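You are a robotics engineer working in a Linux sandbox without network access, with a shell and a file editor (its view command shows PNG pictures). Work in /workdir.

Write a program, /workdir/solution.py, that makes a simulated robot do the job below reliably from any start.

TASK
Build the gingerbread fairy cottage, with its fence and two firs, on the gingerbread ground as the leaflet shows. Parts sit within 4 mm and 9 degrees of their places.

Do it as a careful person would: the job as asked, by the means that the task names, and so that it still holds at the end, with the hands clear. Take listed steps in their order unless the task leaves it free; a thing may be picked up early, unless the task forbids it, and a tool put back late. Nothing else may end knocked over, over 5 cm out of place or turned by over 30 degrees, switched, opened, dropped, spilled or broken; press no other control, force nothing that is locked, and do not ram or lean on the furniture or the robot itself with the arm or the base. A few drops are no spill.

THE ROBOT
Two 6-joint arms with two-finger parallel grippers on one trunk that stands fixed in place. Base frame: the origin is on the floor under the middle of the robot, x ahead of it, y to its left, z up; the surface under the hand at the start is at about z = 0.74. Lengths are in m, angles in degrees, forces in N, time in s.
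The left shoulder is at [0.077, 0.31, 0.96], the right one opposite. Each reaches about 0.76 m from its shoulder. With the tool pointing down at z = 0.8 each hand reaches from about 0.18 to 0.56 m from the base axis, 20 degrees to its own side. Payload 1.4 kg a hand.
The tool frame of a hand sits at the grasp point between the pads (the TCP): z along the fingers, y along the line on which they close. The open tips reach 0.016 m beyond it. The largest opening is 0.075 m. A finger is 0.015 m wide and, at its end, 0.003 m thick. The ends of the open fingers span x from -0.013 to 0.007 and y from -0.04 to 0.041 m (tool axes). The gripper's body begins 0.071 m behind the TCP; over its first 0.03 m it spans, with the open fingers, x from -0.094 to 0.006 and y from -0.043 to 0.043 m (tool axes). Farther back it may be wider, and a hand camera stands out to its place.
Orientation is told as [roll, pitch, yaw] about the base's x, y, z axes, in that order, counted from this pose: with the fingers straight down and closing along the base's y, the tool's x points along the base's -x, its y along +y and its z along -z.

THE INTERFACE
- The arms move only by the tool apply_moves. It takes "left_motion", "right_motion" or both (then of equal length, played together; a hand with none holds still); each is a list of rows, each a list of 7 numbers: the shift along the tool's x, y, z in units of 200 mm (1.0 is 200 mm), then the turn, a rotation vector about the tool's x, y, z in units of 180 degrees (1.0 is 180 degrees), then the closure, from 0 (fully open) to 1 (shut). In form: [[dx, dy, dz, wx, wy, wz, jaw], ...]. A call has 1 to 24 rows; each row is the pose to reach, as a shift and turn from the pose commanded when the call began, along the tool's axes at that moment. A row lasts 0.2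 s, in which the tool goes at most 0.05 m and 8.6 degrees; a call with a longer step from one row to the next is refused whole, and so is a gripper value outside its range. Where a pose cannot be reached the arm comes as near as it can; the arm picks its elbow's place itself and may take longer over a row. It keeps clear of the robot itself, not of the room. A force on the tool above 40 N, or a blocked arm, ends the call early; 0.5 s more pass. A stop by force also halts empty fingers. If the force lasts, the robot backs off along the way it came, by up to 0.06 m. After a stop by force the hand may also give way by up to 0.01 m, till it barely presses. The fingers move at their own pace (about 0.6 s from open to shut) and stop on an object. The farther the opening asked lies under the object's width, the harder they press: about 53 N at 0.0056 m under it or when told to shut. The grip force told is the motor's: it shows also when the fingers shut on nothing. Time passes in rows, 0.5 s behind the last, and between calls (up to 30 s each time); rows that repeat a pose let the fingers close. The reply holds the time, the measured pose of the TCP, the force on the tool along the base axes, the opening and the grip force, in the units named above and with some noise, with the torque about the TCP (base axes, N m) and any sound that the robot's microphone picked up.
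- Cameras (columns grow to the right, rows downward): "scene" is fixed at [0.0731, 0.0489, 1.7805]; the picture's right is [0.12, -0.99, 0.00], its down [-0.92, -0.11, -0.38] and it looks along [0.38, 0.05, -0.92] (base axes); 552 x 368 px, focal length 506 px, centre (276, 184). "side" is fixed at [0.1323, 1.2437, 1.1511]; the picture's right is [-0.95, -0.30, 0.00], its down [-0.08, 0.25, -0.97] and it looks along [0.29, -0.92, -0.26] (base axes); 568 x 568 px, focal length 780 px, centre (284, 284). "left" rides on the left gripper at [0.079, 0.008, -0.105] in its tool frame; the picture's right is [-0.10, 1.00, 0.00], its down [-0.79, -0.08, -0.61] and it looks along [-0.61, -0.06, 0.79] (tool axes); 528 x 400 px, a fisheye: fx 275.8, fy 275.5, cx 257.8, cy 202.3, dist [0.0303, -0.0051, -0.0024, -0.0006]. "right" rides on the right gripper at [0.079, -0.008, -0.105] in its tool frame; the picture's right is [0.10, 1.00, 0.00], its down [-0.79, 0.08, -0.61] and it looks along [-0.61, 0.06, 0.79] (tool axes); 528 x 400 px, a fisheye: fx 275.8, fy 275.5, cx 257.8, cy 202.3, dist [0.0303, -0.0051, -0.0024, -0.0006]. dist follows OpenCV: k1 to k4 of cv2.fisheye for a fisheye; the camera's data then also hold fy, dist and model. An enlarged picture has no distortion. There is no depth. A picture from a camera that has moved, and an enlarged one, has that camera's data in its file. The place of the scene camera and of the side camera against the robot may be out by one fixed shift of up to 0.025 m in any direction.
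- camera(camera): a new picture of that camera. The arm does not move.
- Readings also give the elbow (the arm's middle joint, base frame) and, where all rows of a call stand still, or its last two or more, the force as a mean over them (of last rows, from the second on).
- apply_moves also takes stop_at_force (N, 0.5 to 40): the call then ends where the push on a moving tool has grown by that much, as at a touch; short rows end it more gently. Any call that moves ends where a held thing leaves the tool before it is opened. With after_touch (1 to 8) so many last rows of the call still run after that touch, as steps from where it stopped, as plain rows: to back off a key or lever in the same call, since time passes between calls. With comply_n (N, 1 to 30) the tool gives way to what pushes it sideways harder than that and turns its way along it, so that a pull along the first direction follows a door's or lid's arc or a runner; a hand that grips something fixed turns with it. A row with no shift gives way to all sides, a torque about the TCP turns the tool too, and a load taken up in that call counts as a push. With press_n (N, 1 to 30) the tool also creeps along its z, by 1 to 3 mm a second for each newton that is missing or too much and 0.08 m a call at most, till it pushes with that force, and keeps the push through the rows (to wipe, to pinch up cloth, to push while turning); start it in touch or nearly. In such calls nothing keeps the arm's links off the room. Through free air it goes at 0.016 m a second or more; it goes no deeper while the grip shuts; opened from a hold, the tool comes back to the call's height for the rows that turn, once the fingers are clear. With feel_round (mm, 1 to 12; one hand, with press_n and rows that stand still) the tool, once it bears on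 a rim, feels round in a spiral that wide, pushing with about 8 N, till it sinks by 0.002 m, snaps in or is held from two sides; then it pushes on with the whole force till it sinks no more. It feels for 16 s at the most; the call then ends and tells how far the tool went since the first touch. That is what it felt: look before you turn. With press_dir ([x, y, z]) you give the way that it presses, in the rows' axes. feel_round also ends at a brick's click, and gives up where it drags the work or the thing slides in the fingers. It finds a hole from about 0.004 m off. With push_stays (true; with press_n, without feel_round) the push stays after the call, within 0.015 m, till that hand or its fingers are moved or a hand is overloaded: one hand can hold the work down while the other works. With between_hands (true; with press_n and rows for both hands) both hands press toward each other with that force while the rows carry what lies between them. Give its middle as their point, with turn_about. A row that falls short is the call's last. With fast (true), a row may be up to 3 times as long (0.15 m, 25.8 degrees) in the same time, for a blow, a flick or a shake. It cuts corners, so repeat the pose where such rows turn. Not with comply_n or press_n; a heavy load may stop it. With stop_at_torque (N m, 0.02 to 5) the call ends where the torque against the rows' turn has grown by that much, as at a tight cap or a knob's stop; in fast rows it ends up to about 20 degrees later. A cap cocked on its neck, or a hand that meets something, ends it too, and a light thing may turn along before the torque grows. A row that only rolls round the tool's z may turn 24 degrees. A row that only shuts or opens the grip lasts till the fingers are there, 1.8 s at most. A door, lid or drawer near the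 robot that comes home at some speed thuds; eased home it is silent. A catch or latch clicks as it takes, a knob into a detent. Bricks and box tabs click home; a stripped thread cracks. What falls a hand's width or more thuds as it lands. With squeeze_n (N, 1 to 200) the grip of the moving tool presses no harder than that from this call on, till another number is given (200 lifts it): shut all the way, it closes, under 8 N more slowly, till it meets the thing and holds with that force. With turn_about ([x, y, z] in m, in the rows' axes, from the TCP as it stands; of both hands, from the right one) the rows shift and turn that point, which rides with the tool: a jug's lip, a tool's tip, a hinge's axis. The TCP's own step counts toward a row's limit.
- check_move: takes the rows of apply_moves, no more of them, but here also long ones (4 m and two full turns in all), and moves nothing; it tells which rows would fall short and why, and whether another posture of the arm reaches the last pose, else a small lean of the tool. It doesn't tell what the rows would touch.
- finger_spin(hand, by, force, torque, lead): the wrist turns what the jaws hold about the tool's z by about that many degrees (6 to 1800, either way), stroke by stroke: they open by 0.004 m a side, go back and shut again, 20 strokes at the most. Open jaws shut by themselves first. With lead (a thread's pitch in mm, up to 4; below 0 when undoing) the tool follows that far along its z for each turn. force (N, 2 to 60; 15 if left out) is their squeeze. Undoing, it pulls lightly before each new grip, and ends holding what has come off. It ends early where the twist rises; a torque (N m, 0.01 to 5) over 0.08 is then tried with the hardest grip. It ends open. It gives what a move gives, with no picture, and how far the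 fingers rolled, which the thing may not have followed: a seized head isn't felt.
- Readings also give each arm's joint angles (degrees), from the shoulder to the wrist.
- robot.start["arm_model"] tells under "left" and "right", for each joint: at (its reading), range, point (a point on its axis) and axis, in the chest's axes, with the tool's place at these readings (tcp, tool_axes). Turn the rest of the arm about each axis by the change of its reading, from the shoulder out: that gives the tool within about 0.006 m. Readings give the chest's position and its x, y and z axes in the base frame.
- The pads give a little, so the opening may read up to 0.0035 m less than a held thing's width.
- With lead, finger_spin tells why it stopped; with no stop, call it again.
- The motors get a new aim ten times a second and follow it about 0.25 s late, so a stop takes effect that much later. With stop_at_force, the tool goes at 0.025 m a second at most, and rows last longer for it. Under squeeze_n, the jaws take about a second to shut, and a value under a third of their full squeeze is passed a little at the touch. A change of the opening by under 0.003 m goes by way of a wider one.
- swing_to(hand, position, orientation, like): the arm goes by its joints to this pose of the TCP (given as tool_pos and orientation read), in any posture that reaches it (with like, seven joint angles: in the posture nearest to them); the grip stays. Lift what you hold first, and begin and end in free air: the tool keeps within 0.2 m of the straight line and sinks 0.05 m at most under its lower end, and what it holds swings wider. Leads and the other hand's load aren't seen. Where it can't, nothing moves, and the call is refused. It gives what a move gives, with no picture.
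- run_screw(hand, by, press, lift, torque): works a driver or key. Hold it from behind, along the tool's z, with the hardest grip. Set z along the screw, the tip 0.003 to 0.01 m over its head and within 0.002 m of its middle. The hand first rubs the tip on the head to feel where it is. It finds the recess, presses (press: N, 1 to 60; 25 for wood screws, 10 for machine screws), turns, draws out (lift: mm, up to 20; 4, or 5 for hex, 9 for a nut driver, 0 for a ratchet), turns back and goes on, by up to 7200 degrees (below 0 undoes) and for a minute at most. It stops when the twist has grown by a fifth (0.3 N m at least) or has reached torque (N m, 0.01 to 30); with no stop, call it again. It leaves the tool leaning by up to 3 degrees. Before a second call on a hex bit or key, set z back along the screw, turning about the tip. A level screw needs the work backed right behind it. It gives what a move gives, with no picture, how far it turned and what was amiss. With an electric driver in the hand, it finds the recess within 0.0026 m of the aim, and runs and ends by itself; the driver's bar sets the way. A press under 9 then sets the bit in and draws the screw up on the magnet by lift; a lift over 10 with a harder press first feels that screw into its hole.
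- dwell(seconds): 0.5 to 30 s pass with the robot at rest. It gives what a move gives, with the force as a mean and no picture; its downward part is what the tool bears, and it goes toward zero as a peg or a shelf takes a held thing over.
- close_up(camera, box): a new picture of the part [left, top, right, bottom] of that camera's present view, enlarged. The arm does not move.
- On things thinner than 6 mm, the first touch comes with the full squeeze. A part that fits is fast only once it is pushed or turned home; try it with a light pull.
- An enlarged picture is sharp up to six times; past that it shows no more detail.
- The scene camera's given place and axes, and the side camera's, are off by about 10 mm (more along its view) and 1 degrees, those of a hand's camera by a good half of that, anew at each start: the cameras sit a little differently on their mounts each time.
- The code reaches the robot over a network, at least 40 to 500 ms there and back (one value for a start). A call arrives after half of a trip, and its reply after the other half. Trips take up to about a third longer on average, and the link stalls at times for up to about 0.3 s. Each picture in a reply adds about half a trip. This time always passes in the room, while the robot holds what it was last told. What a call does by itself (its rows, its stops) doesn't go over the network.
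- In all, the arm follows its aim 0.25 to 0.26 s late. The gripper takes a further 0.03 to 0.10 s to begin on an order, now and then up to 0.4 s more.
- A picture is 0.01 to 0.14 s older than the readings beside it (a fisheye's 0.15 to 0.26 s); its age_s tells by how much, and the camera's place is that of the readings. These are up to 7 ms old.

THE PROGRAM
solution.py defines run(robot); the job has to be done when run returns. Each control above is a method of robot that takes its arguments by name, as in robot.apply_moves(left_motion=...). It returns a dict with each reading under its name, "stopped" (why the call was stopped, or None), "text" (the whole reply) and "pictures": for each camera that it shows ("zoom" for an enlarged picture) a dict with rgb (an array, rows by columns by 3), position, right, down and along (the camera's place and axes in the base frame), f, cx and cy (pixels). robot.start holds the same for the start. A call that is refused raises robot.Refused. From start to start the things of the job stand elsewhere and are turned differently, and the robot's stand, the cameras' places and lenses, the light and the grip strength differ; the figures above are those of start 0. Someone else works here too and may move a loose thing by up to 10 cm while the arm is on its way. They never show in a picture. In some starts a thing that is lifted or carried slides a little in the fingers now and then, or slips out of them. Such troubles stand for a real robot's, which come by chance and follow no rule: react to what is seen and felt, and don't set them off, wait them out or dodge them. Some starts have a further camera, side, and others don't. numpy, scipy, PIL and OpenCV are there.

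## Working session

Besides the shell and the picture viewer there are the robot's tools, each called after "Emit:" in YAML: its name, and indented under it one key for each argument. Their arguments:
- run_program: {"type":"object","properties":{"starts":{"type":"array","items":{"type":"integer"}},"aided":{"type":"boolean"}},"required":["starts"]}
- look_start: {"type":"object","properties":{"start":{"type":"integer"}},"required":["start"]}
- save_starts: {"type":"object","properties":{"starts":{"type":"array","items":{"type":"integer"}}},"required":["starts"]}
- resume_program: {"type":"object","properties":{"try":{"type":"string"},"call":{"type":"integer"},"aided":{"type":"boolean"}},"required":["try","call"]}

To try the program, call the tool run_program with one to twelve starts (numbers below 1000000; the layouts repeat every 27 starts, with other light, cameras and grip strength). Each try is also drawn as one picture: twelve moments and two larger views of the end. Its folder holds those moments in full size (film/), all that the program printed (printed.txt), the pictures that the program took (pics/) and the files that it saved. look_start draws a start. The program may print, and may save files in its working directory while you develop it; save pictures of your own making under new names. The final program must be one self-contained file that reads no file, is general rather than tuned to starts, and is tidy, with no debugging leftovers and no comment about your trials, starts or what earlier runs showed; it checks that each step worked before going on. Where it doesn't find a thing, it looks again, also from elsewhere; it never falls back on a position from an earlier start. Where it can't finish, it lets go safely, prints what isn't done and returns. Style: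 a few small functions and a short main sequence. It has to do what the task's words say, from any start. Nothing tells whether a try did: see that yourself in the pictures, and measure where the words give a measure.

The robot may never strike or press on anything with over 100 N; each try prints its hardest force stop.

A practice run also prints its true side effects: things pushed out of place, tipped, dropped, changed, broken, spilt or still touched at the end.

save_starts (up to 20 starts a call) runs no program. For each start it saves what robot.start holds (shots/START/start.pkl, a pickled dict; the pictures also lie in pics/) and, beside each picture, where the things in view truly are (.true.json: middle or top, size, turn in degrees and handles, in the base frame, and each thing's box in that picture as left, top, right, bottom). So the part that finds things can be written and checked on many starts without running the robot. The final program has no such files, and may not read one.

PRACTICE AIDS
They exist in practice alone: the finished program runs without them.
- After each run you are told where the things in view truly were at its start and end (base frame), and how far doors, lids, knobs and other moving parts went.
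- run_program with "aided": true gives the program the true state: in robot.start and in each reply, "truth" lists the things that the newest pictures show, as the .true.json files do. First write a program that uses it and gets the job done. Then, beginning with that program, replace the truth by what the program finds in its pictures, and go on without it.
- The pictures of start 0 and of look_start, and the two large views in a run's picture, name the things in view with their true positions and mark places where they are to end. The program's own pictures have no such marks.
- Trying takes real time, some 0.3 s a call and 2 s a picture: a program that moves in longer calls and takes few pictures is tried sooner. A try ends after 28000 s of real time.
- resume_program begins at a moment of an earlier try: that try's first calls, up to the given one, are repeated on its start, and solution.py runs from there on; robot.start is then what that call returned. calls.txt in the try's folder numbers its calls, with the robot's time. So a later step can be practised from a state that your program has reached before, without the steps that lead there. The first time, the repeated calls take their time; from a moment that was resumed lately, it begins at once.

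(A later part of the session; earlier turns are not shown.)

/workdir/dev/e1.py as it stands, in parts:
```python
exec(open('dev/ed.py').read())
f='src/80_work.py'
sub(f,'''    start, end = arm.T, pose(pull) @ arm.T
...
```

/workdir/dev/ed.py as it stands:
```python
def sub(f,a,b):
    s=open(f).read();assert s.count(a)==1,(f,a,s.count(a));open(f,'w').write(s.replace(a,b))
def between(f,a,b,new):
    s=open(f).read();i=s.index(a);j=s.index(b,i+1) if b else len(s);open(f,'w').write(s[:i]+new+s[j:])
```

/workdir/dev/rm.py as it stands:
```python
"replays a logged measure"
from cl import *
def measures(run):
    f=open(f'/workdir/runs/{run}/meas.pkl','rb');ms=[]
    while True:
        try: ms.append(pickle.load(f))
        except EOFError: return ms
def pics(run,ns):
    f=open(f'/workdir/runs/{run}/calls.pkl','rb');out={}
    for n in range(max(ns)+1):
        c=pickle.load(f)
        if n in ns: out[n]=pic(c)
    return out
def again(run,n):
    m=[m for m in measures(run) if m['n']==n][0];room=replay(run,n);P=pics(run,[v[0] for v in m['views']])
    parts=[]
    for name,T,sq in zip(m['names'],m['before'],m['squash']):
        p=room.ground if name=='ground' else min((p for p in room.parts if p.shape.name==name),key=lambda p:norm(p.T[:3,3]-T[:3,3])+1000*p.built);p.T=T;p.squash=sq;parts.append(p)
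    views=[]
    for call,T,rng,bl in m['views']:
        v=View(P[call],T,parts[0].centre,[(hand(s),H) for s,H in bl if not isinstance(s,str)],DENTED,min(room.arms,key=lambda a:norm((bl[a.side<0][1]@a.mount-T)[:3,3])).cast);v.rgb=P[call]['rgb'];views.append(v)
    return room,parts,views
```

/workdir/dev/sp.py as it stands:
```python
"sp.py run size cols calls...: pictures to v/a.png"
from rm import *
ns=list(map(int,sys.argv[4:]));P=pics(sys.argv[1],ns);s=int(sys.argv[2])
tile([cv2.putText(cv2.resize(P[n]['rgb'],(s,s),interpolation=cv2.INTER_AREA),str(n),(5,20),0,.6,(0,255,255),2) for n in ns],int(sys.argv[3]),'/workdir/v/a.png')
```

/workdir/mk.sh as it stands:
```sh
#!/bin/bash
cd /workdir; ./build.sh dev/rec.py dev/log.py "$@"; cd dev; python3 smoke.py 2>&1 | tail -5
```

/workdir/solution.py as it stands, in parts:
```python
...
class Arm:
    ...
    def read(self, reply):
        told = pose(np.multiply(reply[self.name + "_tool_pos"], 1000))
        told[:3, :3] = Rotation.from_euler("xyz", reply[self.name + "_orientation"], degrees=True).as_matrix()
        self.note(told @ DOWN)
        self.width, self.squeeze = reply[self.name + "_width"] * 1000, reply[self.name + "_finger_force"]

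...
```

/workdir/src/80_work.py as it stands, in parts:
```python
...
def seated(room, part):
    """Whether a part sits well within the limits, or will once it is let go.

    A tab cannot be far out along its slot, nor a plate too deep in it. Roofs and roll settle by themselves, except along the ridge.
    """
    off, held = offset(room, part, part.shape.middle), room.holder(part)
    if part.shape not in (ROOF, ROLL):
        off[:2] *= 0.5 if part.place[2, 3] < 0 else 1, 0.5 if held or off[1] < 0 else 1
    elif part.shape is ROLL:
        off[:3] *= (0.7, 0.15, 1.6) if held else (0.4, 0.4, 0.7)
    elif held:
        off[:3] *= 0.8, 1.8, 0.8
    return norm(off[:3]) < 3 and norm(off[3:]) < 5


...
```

```bash
cd /workdir; cat src/30_vision.py; cd dev; python3 sp.py 057_start206 500 2 542 543 548 549
```

```text
# ---------------------------------------------------------------- measuring in pictures

# log(red / green) and log(green / blue) of each material under neutral light, and how far they may stray
COLOURS = dict(ginger=(0.42, 0.42, 0.16), red=(0.73, 0.16, 0.22), fir=(-0.25, 0.49, 0.14), lawn=(-0.07, 0.52, 0.14),
               cocoa=(0.33, 0.18, 0.12), wafer=(0.2, 0.47, 0.11))
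DENTED = dict(COLOURS, red=(0.64, 0.19, 0.24), fir=(-0.17, 0.44, 0.18))  # the same once fingers have left their mark
FIRM = np.zeros(3)  # the squash of a thing that no hand has gripped


class View:
    """An undistorted picture with the pose of its camera, and the hands and other things that may hide something."""

    def __init__(self, picture, T, target, hands=(), colours=COLOURS, cast=(0, 0)):
        self.T, self.f, self.centre = T, float(picture["f"]), np.float32([picture["cx"], picture["cy"]])
        self.range, self.colours = norm(target - T[:3, 3]), colours
        self.hands = self.blockers = list(hands)
        rgb = cv2.GaussianBlur(np.float32(picture["rgb"]), (0, 0), 0.8)
        red, green, blue = cv2.split(np.log(rgb + 3))
        self.layers = cv2.merge([red - green - float(cast[0]), green - blue - float(cast[1]), green / 2, np.log(rgb[..., 2] + 30)])

    def pixels(self, seen):
        """Where points of the camera's frame show."""
        return self.centre + self.f * seen[..., :2] / np.maximum(seen[..., 2:], 1)


def sample(image, pixels):
    pixels = np.float32(pixels)
    return cv2.remap(image, pixels[..., 0], pixels[..., 1], cv2.INTER_LINEAR)


def likeness(layers, colour):
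    """From 0 to 1, how well a colour matches a material."""
    *wanted, leeway = colour
    return 1 / (1 + (norm(layers[..., :2] - np.float32(wanted)) / leeway) ** 4)


def in_sight(eye, points, blockers):
    """Which points no blocker hides. A blocker is a shape with its pose."""
    free = np.ones(len(points), bool)
    for shape, T in blockers:
        local = put(inv(T), np.r_[points, [eye]])
        start, way, length = local[:-1], unit(local[-1] - local[:-1]), norm(local[-1] - local[:-1]) - 35
        nearest = np.einsum("ni,ni->n", shape.middle - start, way)
        near = np.nonzero(free & (norm(start + nearest[:, None] * way - shape.middle) < shape.radius))[0]
        steps = (nearest[near, None] + np.arange(-shape.radius, shape.radius, 5)).clip(3, length[near, None])
        free[near] = shape.distance(start[near, None] + steps[..., None] * way[near, None]).min(1) > -1
    return free


def features(shape, T, eye, blockers, every=1):
    """The icing and the outlines that show from the eye: (is icing, colour, rows of place, direction, outward).

    Left out are outlines with icing in front of them, and a foot that may stand in a rack.
    """
    local = put(inv(T), eye[None])[0]
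    facing = np.einsum("ni,ni->n", shape.icing[:, 2], unit(local - shape.icing[:, 0]))
    groups = [(True, shape.prisms[0].colour, shape.icing[facing > 0.2][::every])]
    beads = shape.icing[facing > -0.02, 0][::every] - local
    for prism, edges in zip(shape.prisms, shape.edges):
        outline = edges[np.einsum("nki,ni->nk", edges[:, 2:], local - edges[:, 0]).prod(1) < 0][::every]
        rays = outline[:, 0] - local
        depth = unit(rays) @ beads.T
        outline = outline[~np.any((norm(beads) ** 2 - depth ** 2 < 2 ** 2) & (depth < norm(rays)[:, None]), 1)]
        groups.append((False, prism.colour, np.concatenate([outline[:, :2], outline[:, 2:].sum(1, keepdims=True)], 1)))
    points = put(T, np.concatenate([rows[:, 0] for _, _, rows in groups]))
    standing = put(T, shape.cloud)[:, 2].max() > LAWN + 25
    free = in_sight(eye, points, blockers) & (points[:, 2] > (RACK + 1) * standing)
    shares = np.split(free, np.cumsum([len(rows) for _, _, rows in groups]))
    return [(icing, colour, rows[share]) for (icing, colour, rows), share in zip(groups, shares) if share.any()]


def insight(shape, T, eye, blockers, target, radius):
    """What a picture of a ball of space would tell from the eye about a pose, as an information matrix.

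    Icing counts less at a glancing angle, and a fir's outline hardly at all, for it is green on green.
    """
    total, (local, middle) = np.zeros((6, 6)), put(inv(T), np.array([eye, target]))
    for icing, colour, rows in features(shape, T, eye, blockers, every=4):
        rows = rows[norm(np.cross(unit(rows[:, 0] - local), middle - local)) < radius]
        across = unit(np.cross(rows[:, 1], local - rows[:, 0]))
        J = np.c_[across, np.cross(rows[:, 0] - shape.middle, across) / shape.radius]
        facing = np.einsum("ni,ni->n", rows[:, 2], unit(local - rows[:, 0]))
        total += J.T * (np.interp(facing, (0.2, 0.5), (0, 1)) if icing else 0.02 if colour == "fir" else 0.4) @ J
    return total * 300 / norm(local - shape.middle)


def trace(view, seen, icing, colour, rows, reach):
    """Seeks each feature across its line, up to reach from where the pose seen from the camera puts it.

    Gives rows of the place on the shape, the line's normal in the picture and the pixel found,
    and how many features lie in the picture at all.
    """
    place = put(seen, rows[:, 0])
    pixel, ahead, outward = (view.pixels(place + step) for step in
                             (0, rows[:, 1] @ seen[:3, :3].T, rows[:, 2] @ seen[:3, :3].T))
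    normal = unit(ahead - pixel) @ np.array([[0, 1], [-1, 0]])
    normal *= np.where(np.einsum("ni,ni->n", normal, outward - pixel) < 0, -1, 1)[:, None]
    shown = np.all((pixel > 4) & (pixel < np.array(view.layers.shape[1::-1]) - 5), 1)
    if not shown.any():
        return np.zeros((0, 7)), 0
    rows, pixel, normal = rows[shown], pixel[shown], normal[shown]
    step = max(0.25 * view.f / np.median(place[:, 2]), 0.4)  # pixels for a quarter of a mm
    span = 8 if icing else 5
    count = round(4 * reach) + span
    offsets = np.arange(-count, count + 1) * step
    profile = sample(view.layers, pixel[:, None] + offsets[:, None] * normal[:, None])
    match = likeness(profile, view.colours[colour])
    before, here, after = np.s_[:, :-2 * span], np.s_[:, span:-span], np.s_[:, 2 * span:]
    if icing:
        bright = gaussian_filter1d(profile[..., 3], 2, axis=1)
        gate = (bright[here] - np.maximum(bright[before], bright[after])) * np.maximum(match[before], match[after]) / 0.3
        strength = bright[here]
    else:
        strength = norm(gaussian_filter1d(profile[..., :3], 1.5, axis=1, order=1))[here]
        gate = match[before] - match[after] / (1 + (norm(profile[before] - profile[after]) / 0.45) ** 4)
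    peak = (strength[:, 1:-1] >= strength[:, :-2]) & (strength[:, 1:-1] > strength[:, 2:]) & (gate[:, 1:-1] > 0.3)
    offsets = offsets[span:-span]
    merit = peak * np.minimum(gate[:, 1:-1], 1) * (2 - np.abs(offsets[1:-1]) / offsets[-1])
    found = np.nonzero(peak.any(1))[0]
    best = merit[found].argmax(1) + 1
    a, b, c = (strength[found, best + k] for k in (-1, 0, 1))
    offset = offsets[best] + step * 0.5 * (a - c) / (a - 2 * b + c)
    return np.c_[rows[found, 0], normal[found], pixel[found] + offset[:, None] * normal[found]], len(rows)


def misses(view, seen, traced):
    """By how many mm the traced features miss, and how that changes with the thing's pose and size and the camera's pose."""
    place, normal = put(seen, traced[:, :3]), traced[:, 3:5]
    miss = np.einsum("ni,ni->n", view.pixels(place) - traced[:, 5:], normal) * place[:, 2] / view.f
    slope = np.c_[normal, -np.einsum("ni,ni->n", normal, place[:, :2]) / place[:, 2]]
    own, point = slope @ unit(seen[:3, :3].T).T, traced[:, :3] * norm(seen[:3, :3].T)
    return miss, np.c_[own, np.radians(np.cross(point, own)), own * point, -slope, -np.radians(np.cross(place, slope))]


def fit(things, views, reaches=(5, 4, 3, 2, 1.5, 1, 1)):
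    """Adjusts things and cameras together until the shapes lie on the pictures; the last camera stays as it is.

    things: for each its shape, its presumed pose, how far that may be off (six numbers, own axes)
    and by what share it may be squashed along each axis. Each picture's blur may shift all outlines a little.
    Gives the poses, and for each thing and view the share of its features that agree.
    """
    shapes, count = [thing[0] for thing in things], len(things)
    poses = presumed = np.array([thing[1] for thing in things] + [view.T for view in views])
    doubts = np.full((len(poses), 9), 1e-4)
    doubts[:count] += [np.r_[off, squash] for _, _, off, squash in things]
    extra = usual = -0.5 * doubts[:, 6:]  # the strain of a thing, the blur of a picture
    doubts[count:-1, :6], doubts[count:, 6] = (1.5, 1.5, 1.5, 0.3, 0.3, 0.3), 0.2
    groups = [(k, count + j, group) for k, shape in enumerate(shapes) for j, view in enumerate(views)
              for group in features(shape, poses[k], view.T[:3, 3], [*zip(shapes, poses), *view.blockers])]

    def seen(k, j):
        return views[j - count], inv(poses[j]) @ poses[k] * np.exp([*extra[k], 0])

    for reach in reaches:
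        traces = [(k, j, not group[0], *trace(*seen(k, j), *group, reach)) for k, j, group in groups]
        for _ in range(3):
            H, g = np.diag(doubts.ravel() ** -2), (np.c_[gap(presumed, poses), extra - usual] / doubts ** 2).ravel()
            agree, shown = np.zeros((count, len(views))), np.full((count, len(views)), 20.0)
            for k, j, outline, traced, number in traces:
                miss, J = misses(*seen(k, j), traced)
                miss, J = miss + outline * extra[j, 0], np.c_[J, np.full(len(J), outline)]
                at, weighted = np.r_[9 * k:9 * k + 9, 9 * j:9 * j + 7], J.T * (2 / (1 + (miss / (0.35 * reach)) ** 2) ** 2)
                H[np.ix_(at, at)] += weighted @ J
                g[at] += weighted @ miss
                agree[k, j - count] += np.sum(np.abs(miss) < 0.6)
                shown[k, j - count] += number
            change = -np.linalg.solve(H, g).reshape(-1, 9)
            poses, extra = poses @ nudge(change[:, :6]), extra + change[:, 6:]
    return poses[:count], agree / shown


# ---------------------------------------------------------------- seeking in pictures

def unexplained(view):
    """A mask of the pixels that no blocker covers."""
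    mask = np.ones(view.layers.shape[:2], np.uint8)
    for shape, T in view.blockers:
        for cover in shape.covers:
            seen = put(inv(view.T) @ T, cover)
            if seen[:, 2].min() > 20:
                cv2.fillPoly(mask, [np.int32(view.pixels(seen))], 0)
    return cv2.erode(mask, np.ones((3, 3), np.uint8))


def hints(view, shape):
    """Maps of a picture for a shape's probes (its material, its second material, icing), and its pixels to the mm."""
    scale = view.f / view.range
    kernel = np.ones((2 * round(2 * scale) + 3,) * 2, np.uint8)
    lines = cv2.morphologyEx(view.layers[..., 3], cv2.MORPH_TOPHAT, kernel)
    maps = [likeness(view.layers, view.colours[prism.colour]) for prism in (shape.prisms[0], shape.prisms[-1])]
    maps[0] = cv2.morphologyEx(maps[0], cv2.MORPH_CLOSE, kernel)
    maps.append((lines / 0.35).clip(0, 1) * maps[0])
    return cv2.merge(maps) * unexplained(view)[..., None], scale


def guesses(view, shape, rests, count=30000):
    """Poses that put a point of the shape on a pixel of its colour; rests are its poses but for place and heading."""
    rows, columns = np.nonzero(hints(view, shape)[0][..., 0] > 0.6)
    if len(rows) < 30:
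        return np.zeros((0, 4, 4))
    rays = lifted((np.c_[columns, rows] - view.centre)[RANDOM.integers(len(rows), size=count)] / view.f, 1) @ view.T[:3, :3].T
    poses = spin(Z, RANDOM.uniform(0, 360, count)) @ RANDOM.choice(rests, count)
    points = put(poses, RANDOM.choice(shape.probes[shape.probes[:, 3] > 0, :3], (count, 1)))[:, 0]
    poses[:, :3, 3] += view.T[:3, 3] + rays * (points[:, 2:] - view.T[2, 3]) / np.minimum(rays[:, 2:], -0.1) - points
    return poses


def rating(shape, poses, views, maps, every):
    """How well the shape's probes, in each of the poses, match the pictures."""
    points, weights = shape.probes[::every, :3], shape.probes[::every, 3:] * every
    total = np.zeros(len(poses))
    for view, image in zip(views, maps):
        for first in range(0, len(poses), 2000):
            seen = np.float32(inv(view.T) @ poses[first:first + 2000])
            seen[np.einsum("ni,ni->n", seen[:, :3, 2], seen[:, :3, 3]) > 0, :, 2] *= -1  # the face towards the camera
            found = sample(image, view.pixels(put(seen, points)))
            total[first:first + 2000] += found.reshape(len(seen), -1) @ weights.ravel()
    return total / len(views)


def seek(shape, poses, spread, views):
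    """The best few poses that can be bred from the given ones, varied by spread along their own axes."""
    sharp = [hints(view, shape) for view in views]
    for blur, rounds in (3, ((7, 1500, 0), (2, 200, 1), (2, 100, 0.6))), (1, ((1, 60, 0.5), (1, 30, 0.3), (1, 6, 0.15))):
        maps = [cv2.GaussianBlur(image, (0, 0), blur * scale) for image, scale in sharp]
        for every, keep, scale in rounds:
            if scale:
                changes = nudge(RANDOM.normal(size=(1500 // len(poses) + 1, len(poses), 6)) * spread * scale)
                poses = np.r_[poses, (poses @ changes).reshape(-1, 4, 4)]
            poses = poses[np.argsort(-rating(shape, poses, views, maps, every))]
            cells = np.round(put(poses, shape.middle[None])[:, 0] / 12)
            _, firsts = np.unique(cells, axis=0, return_index=True)
            poses = poses[np.union1d(np.sort(firsts)[:keep // 2], np.arange(min(keep // 2, len(poses))))]
    return poses, rating(shape, poses, views, maps, 1)

Traceback (most recent call last):
  File "/workdir/dev/sp.py", line 3, in <module>
    ns=list(map(int,sys.argv[4:]));P=pics(sys.argv[1],ns);s=int(sys.argv[2])
                                     ~~~~^^^^^^^^^^^^^^^^
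  File "/workdir/dev/rm.py", line 11, in pics
    c=pickle.load(f)
EOFError: Ran out of input
```

View /workdir/v/a.png

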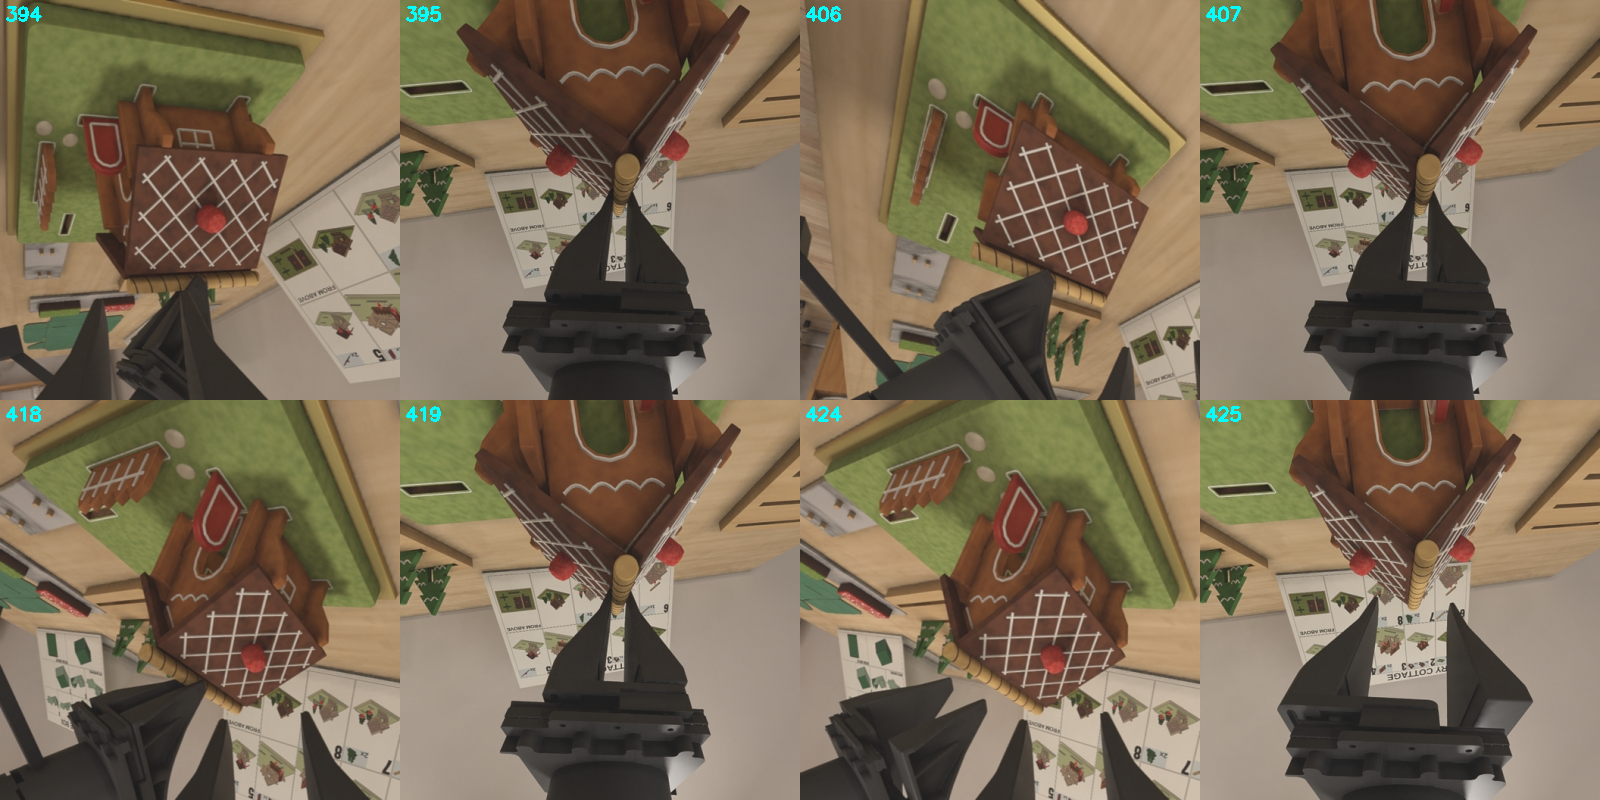

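```bash
cd /workdir/dev; cat rm.py | head -50; python3 sp.py 057_start206 500 3 113 114 117 118 123 124; grep -n "if shape is ROLL\|ROLL" ../src/65_find.py ../src/50_room.py; sed -n 140,200p ../src/65_find.py
```

```text
"replays a logged measure"
from cl import *
def measures(run):
    f=open(f'/workdir/runs/{run}/meas.pkl','rb');ms=[]
    while True:
        try: ms.append(pickle.load(f))
        except EOFError: return ms
def pics(run,ns):
    f=open(f'/workdir/runs/{run}/calls.pkl','rb');out={}
    for n in range(max(ns)+1):
        c=pickle.load(f)
        if n in ns: out[n]=pic(c)
    return out
def again(run,n):
    m=[m for m in measures(run) if m['n']==n][0];room=replay(run,n);P=pics(run,[v[0] for v in m['views']])
    parts=[]
    for name,T,sq in zip(m['names'],m['before'],m['squash']):
        p=room.ground if name=='ground' else min((p for p in room.parts if p.shape.name==name),key=lambda p:norm(p.T[:3,3]-T[:3,3])+1000*p.built);p.T=T;p.squash=sq;parts.append(p)
    views=[]
    for call,T,rng,bl in m['views']:
        v=View(P[call],T,parts[0].centre,[(hand(s),H) for s,H in bl if not isinstance(s,str)],DENTED,min(room.arms,key=lambda a:norm((bl[a.side<0][1]@a.mount-T)[:3,3])).cast);v.rgb=P[call]['rgb'];views.append(v)
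    return room,parts,views
../src/65_find.py:16:    if shape is ROLL:
../src/65_find.py:22:    tilted = spin(X, RANDOM.uniform(0, 70, 700) + 90 * (shape is ROLL)) @ spin(Z, RANDOM.uniform(0, 360, 700))
../src/65_find.py:135:    lower = 45 * (part.shape is ROLL)
../src/65_find.py:213:    if part.shape is ROLL and part.centre[2] < LAWN + 20:
../src/65_find.py:237:    room.racks = points_on(part for part in room.parts if part.shape not in (ROOF, ROLL))
../src/65_find.py:238:    room.boards = points_on(part for part in room.parts if part.shape in (ROOF, ROLL) and not part.on_table)
../src/50_room.py:22:        return self.T[2, 1] > 0.95 and self.shape is not ROLL and not self.built
../src/50_room.py:75:        lost = [part.shape for part in self.parts if part.T is None and part.shape not in (ROOF, ROLL)]
../src/50_room.py:108:        if part.shape is ROLL and not self.holder(part):
    """Measures the parts in at least so many views; the arm adds pictures from new places until they show what is wanted."""
    while not (len(views) >= least and measure(room, parts, views) and wanted()):
        if len(views) == least + 2:
            return False
        target, radius = scene(room, parts[0]) if len(parts) > 1 else (parts[0].centre, parts[0].shape.radius + 23)
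        vantage(room, arm, parts, target, radius, [view.T[:3, 3] for view in views])
        views.insert(0, snap(room, arm, target, radius))
    return True


def locate_ground(room):
    """Measures the ground, and looks for it if it has been moved. Gives the views that show it."""
    arm, views = room.free_arm(room.ground.T[1, 3]), []
    if examine(room, arm, [room.ground], views):
        return views
    for heading in 0, 60, -60, 30, -30:
        view = overlook(room, arm, room.ground.T[:3, 3], 240, heading)
        seen = sight_ground(room, view, None)
        if seen is not None:
            room.found(room.ground, view.T @ seen)
            return [view]
    raise Trouble("the ground is not to be found")


def search_again(room, part):
    """Searches for a part that is not where it was, and for the loose ones round it, which may have gone with it."""
    spot = part.centre[:2]
    last = {other: other.T for other in room.known() if other is part or
            not other.built and not room.holder(other) and norm(other.centre[:2] - spot) < 190}
    for other in last:
        other.T = None
    with contextlib.suppress(Trouble):
        patches = sorted([tuple(spot)] + PATCHES, key=lambda patch: norm(patch - spot))
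        search(room, list(last), patches[:2] if part.built else patches)
    missing = [other for other in last if other.T is None]
    for other in missing:
        other.T = last[other]
    if part in missing:
        raise Trouble(f"the {part.shape.name} is not to be found")


def look_at(room, part):
    """Measures a part where it is presumed, with the ground if it stands on it. Gives the views that show it, if any do."""
    on_ground = norm(offset(room, part, part.shape.middle)[:3]) < 35
    arm, parts, views = room.free_arm(part.centre[1]), [part] + [room.ground] * bool(on_ground), []
    if not examine(room, arm, parts, views, least=len(parts)):
        return []
    if on_ground and not seated(room, part):  # a second opinion, before a hand is laid on the cottage
        examine(room, arm, parts, views, least=len(views) + 1)
    return views


def clutter(room, roll, view):
    """Points on edges that show beside the roll, such as those of the boards and their pegs, which a finger could meet."""
    points = put(roll.T, grid(range(-24, 25), (-3,), range(-64, 65)))
    strip = sample(view.layers, view.pixels(put(inv(view.T), points)).reshape(49, -1, 2))[..., :3]
    edges = norm(np.gradient(cv2.GaussianBlur(strip, (0, 0), 0.8), axis=1)) > 0.05
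    shown = in_sight(view.T[:3, 3], points, view.hands + room.blockers()).reshape(49, -1) & strip.all(-1)
    return points[np.flatnonzero(edges * cv2.erode(np.uint8(shown), np.ones((7, 15))))[::12]]
```

View /workdir/v/a.png

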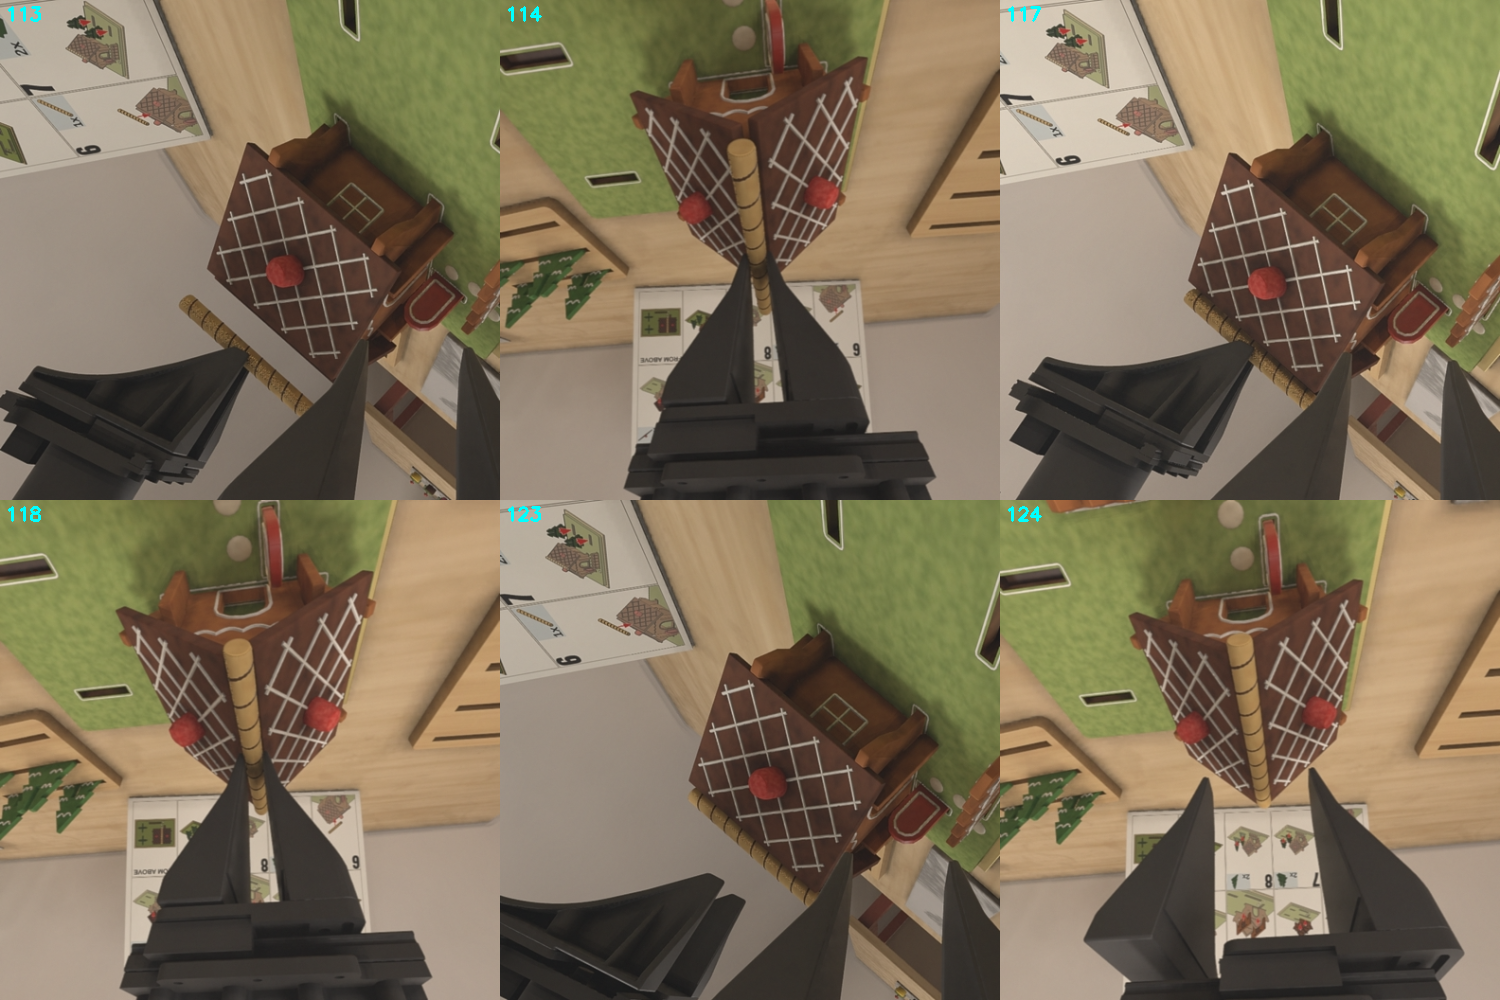

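```bash
cd /workdir; ls runs/057_start206/film runs/057_start206/pics | head -40; grep -l "end t=.*ridg\[" runs/*/printed.txt | while read f; do d=$(dirname $f); echo "$d $(grep -o 'ridg\[[^]]*\]' $f | tail -1) $(grep 'seated ridge' $d/log.txt | tail -2 | sed 's/.*roll//' | tr '\n' ' ')"; done | tail -20;  for d in runs/05[346]*; do echo "$d $(grep 'seated ridge' $d/log.txt | tail -3 | sed 's/.*roll [TF][a-z]* \[//' | awk '{printf "%s  ", $3}')"; done
```

```text
runs/057_start206/film:
00_0s.png
01_47s.png
02_78s.png
03_120s.png
04_192s.png
05_280s.png
06_351s.png
07_485s.png
08_678s.png
09_887s.png
10_984s.png
11_1092s.png

runs/057_start206/pics:
474_zoom.json
474_zoom.png
480_zoom.json
480_zoom.png
482_zoom.json
482_zoom.png
484_zoom.json
484_zoom.png
486_zoom.json
486_zoom.png
499_zoom.json
499_zoom.png
501_zoom.json
501_zoom.png
503_zoom.json
503_zoom.png
505_zoom.json
505_zoom.png
508_zoom.json
508_zoom.png
521_zoom.json
521_zoom.png
523_zoom.json
523_zoom.png
525_zoom.json
runs/024_start27 ridg[ 1. -0.  0.]  True [-1.1  5.7 -0.3 -0.5 -0.2  0. ]  True [-1.9  1.1  0.5 -0.   0.  -0. ] 
runs/024_start28 ridg[ 0. -1.  0.]  True [ 1.6  0.9  1.9 -0.1  0.3  0. ]  True [ 1.6  0.9  1.9 -0.1  0.3  0. ] 
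runs/026_start2 ridg[-0. -2.  0.]  True [-1.6  2.   1.7  0.5  0.2  0. ]  True [-1.1 -0.4  1.8  0.8 -0.3 -0. ] 
runs/026_start3 ridg[-0. -1.  0.]  True [ 0.1  1.4  1.4 -0.2  1.   0. ]  True [ 0.1  1.4  1.4 -0.2  1.   0. ] 
runs/026_start6 ridg[ 0. -2.  0.]  True [-0.6  1.7 -2.2 -0.3  0.4 -0. ]  True [-0.6  1.7 -2.2 -0.3  0.4 -0. ] 
runs/026_start8 ridg[ 1. -0. -1.]  True [ 2.2 -0.3 -1.   0.1  0.   0. ]  True [ 2.2 -0.3 -1.   0.1  0.   0. ] 
runs/029_start31 ridg[-1. 11. -2.]  False [ 0.8 -1.9 -9.8  0.1 -0.2  0. ]  False [ 0.8 -1.9 -9.8  0.1 -0.2  0. ] 
runs/029_start40 ridg[-0.  1. -1.]  True [-0.2  0.7  1.6  0.3 -0.2  0. ]  True [-0.2  0.7  1.6  0.3 -0.2  0. ] 
runs/053_start142 0.2  0.2  0.2  
runs/053_start146 2.4  2.4  2.4  
runs/053_start148 -1.4  -1.4  -1.4  
runs/053_start155 0.3  0.3  0.3  
runs/053_start157 -1.2  -1.2  -1.2  
runs/053_start164 0.5  0.5  0.5  
runs/053_start181 1.7  1.7  1.7  
runs/053_start188 0.2  0.2  0.2  
runs/054_start162 1.8  1.8  1.8  
runs/054_start163 -0.1  -0.1  -0.1  
runs/054_start167 -0.9  -0.9  -0.9  
runs/054_start170 0.2  0.2  0.2  
runs/054_start175 0.4  0.4  0.4  
runs/054_start178 -3.2  -3.2  -3.2  
runs/054_start180 0.2  0.2  0.2  
runs/054_start215 1.5  1.5  1.5  
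runs/056_start192 1.6  1.6  1.6  
runs/056_start193 -2.3  -2.3  -2.3  
runs/056_start198 1.3  1.3  1.3  
runs/056_start199 0.  0.  0.  
runs/056_start201 0.7  0.7  0.7  
runs/056_start204 
runs/056_start206 1.1  1.1  1.1  
runs/056_start213 -0.2  -0.2  -0.2  
```

```bash
cd /workdir; cat > /tmp/e.py <<'EOF'
exec(open('dev/ed.py').read())
W='src/80_work.py'
sub(W,"""    elif held:
        off[:3] *= 0.8, 1.8, 0.8
""","""    else:
        off[:3] *= (0.8, 1.8, 0.8) if held else (0.75, 0.95, 0.75)
""")
EOF
python3 /tmp/e.py; ./mk.sh; cp solution.py dev/solution_058.py
```

```text
end t=47 calls=17 cpu=2 built=0 
```

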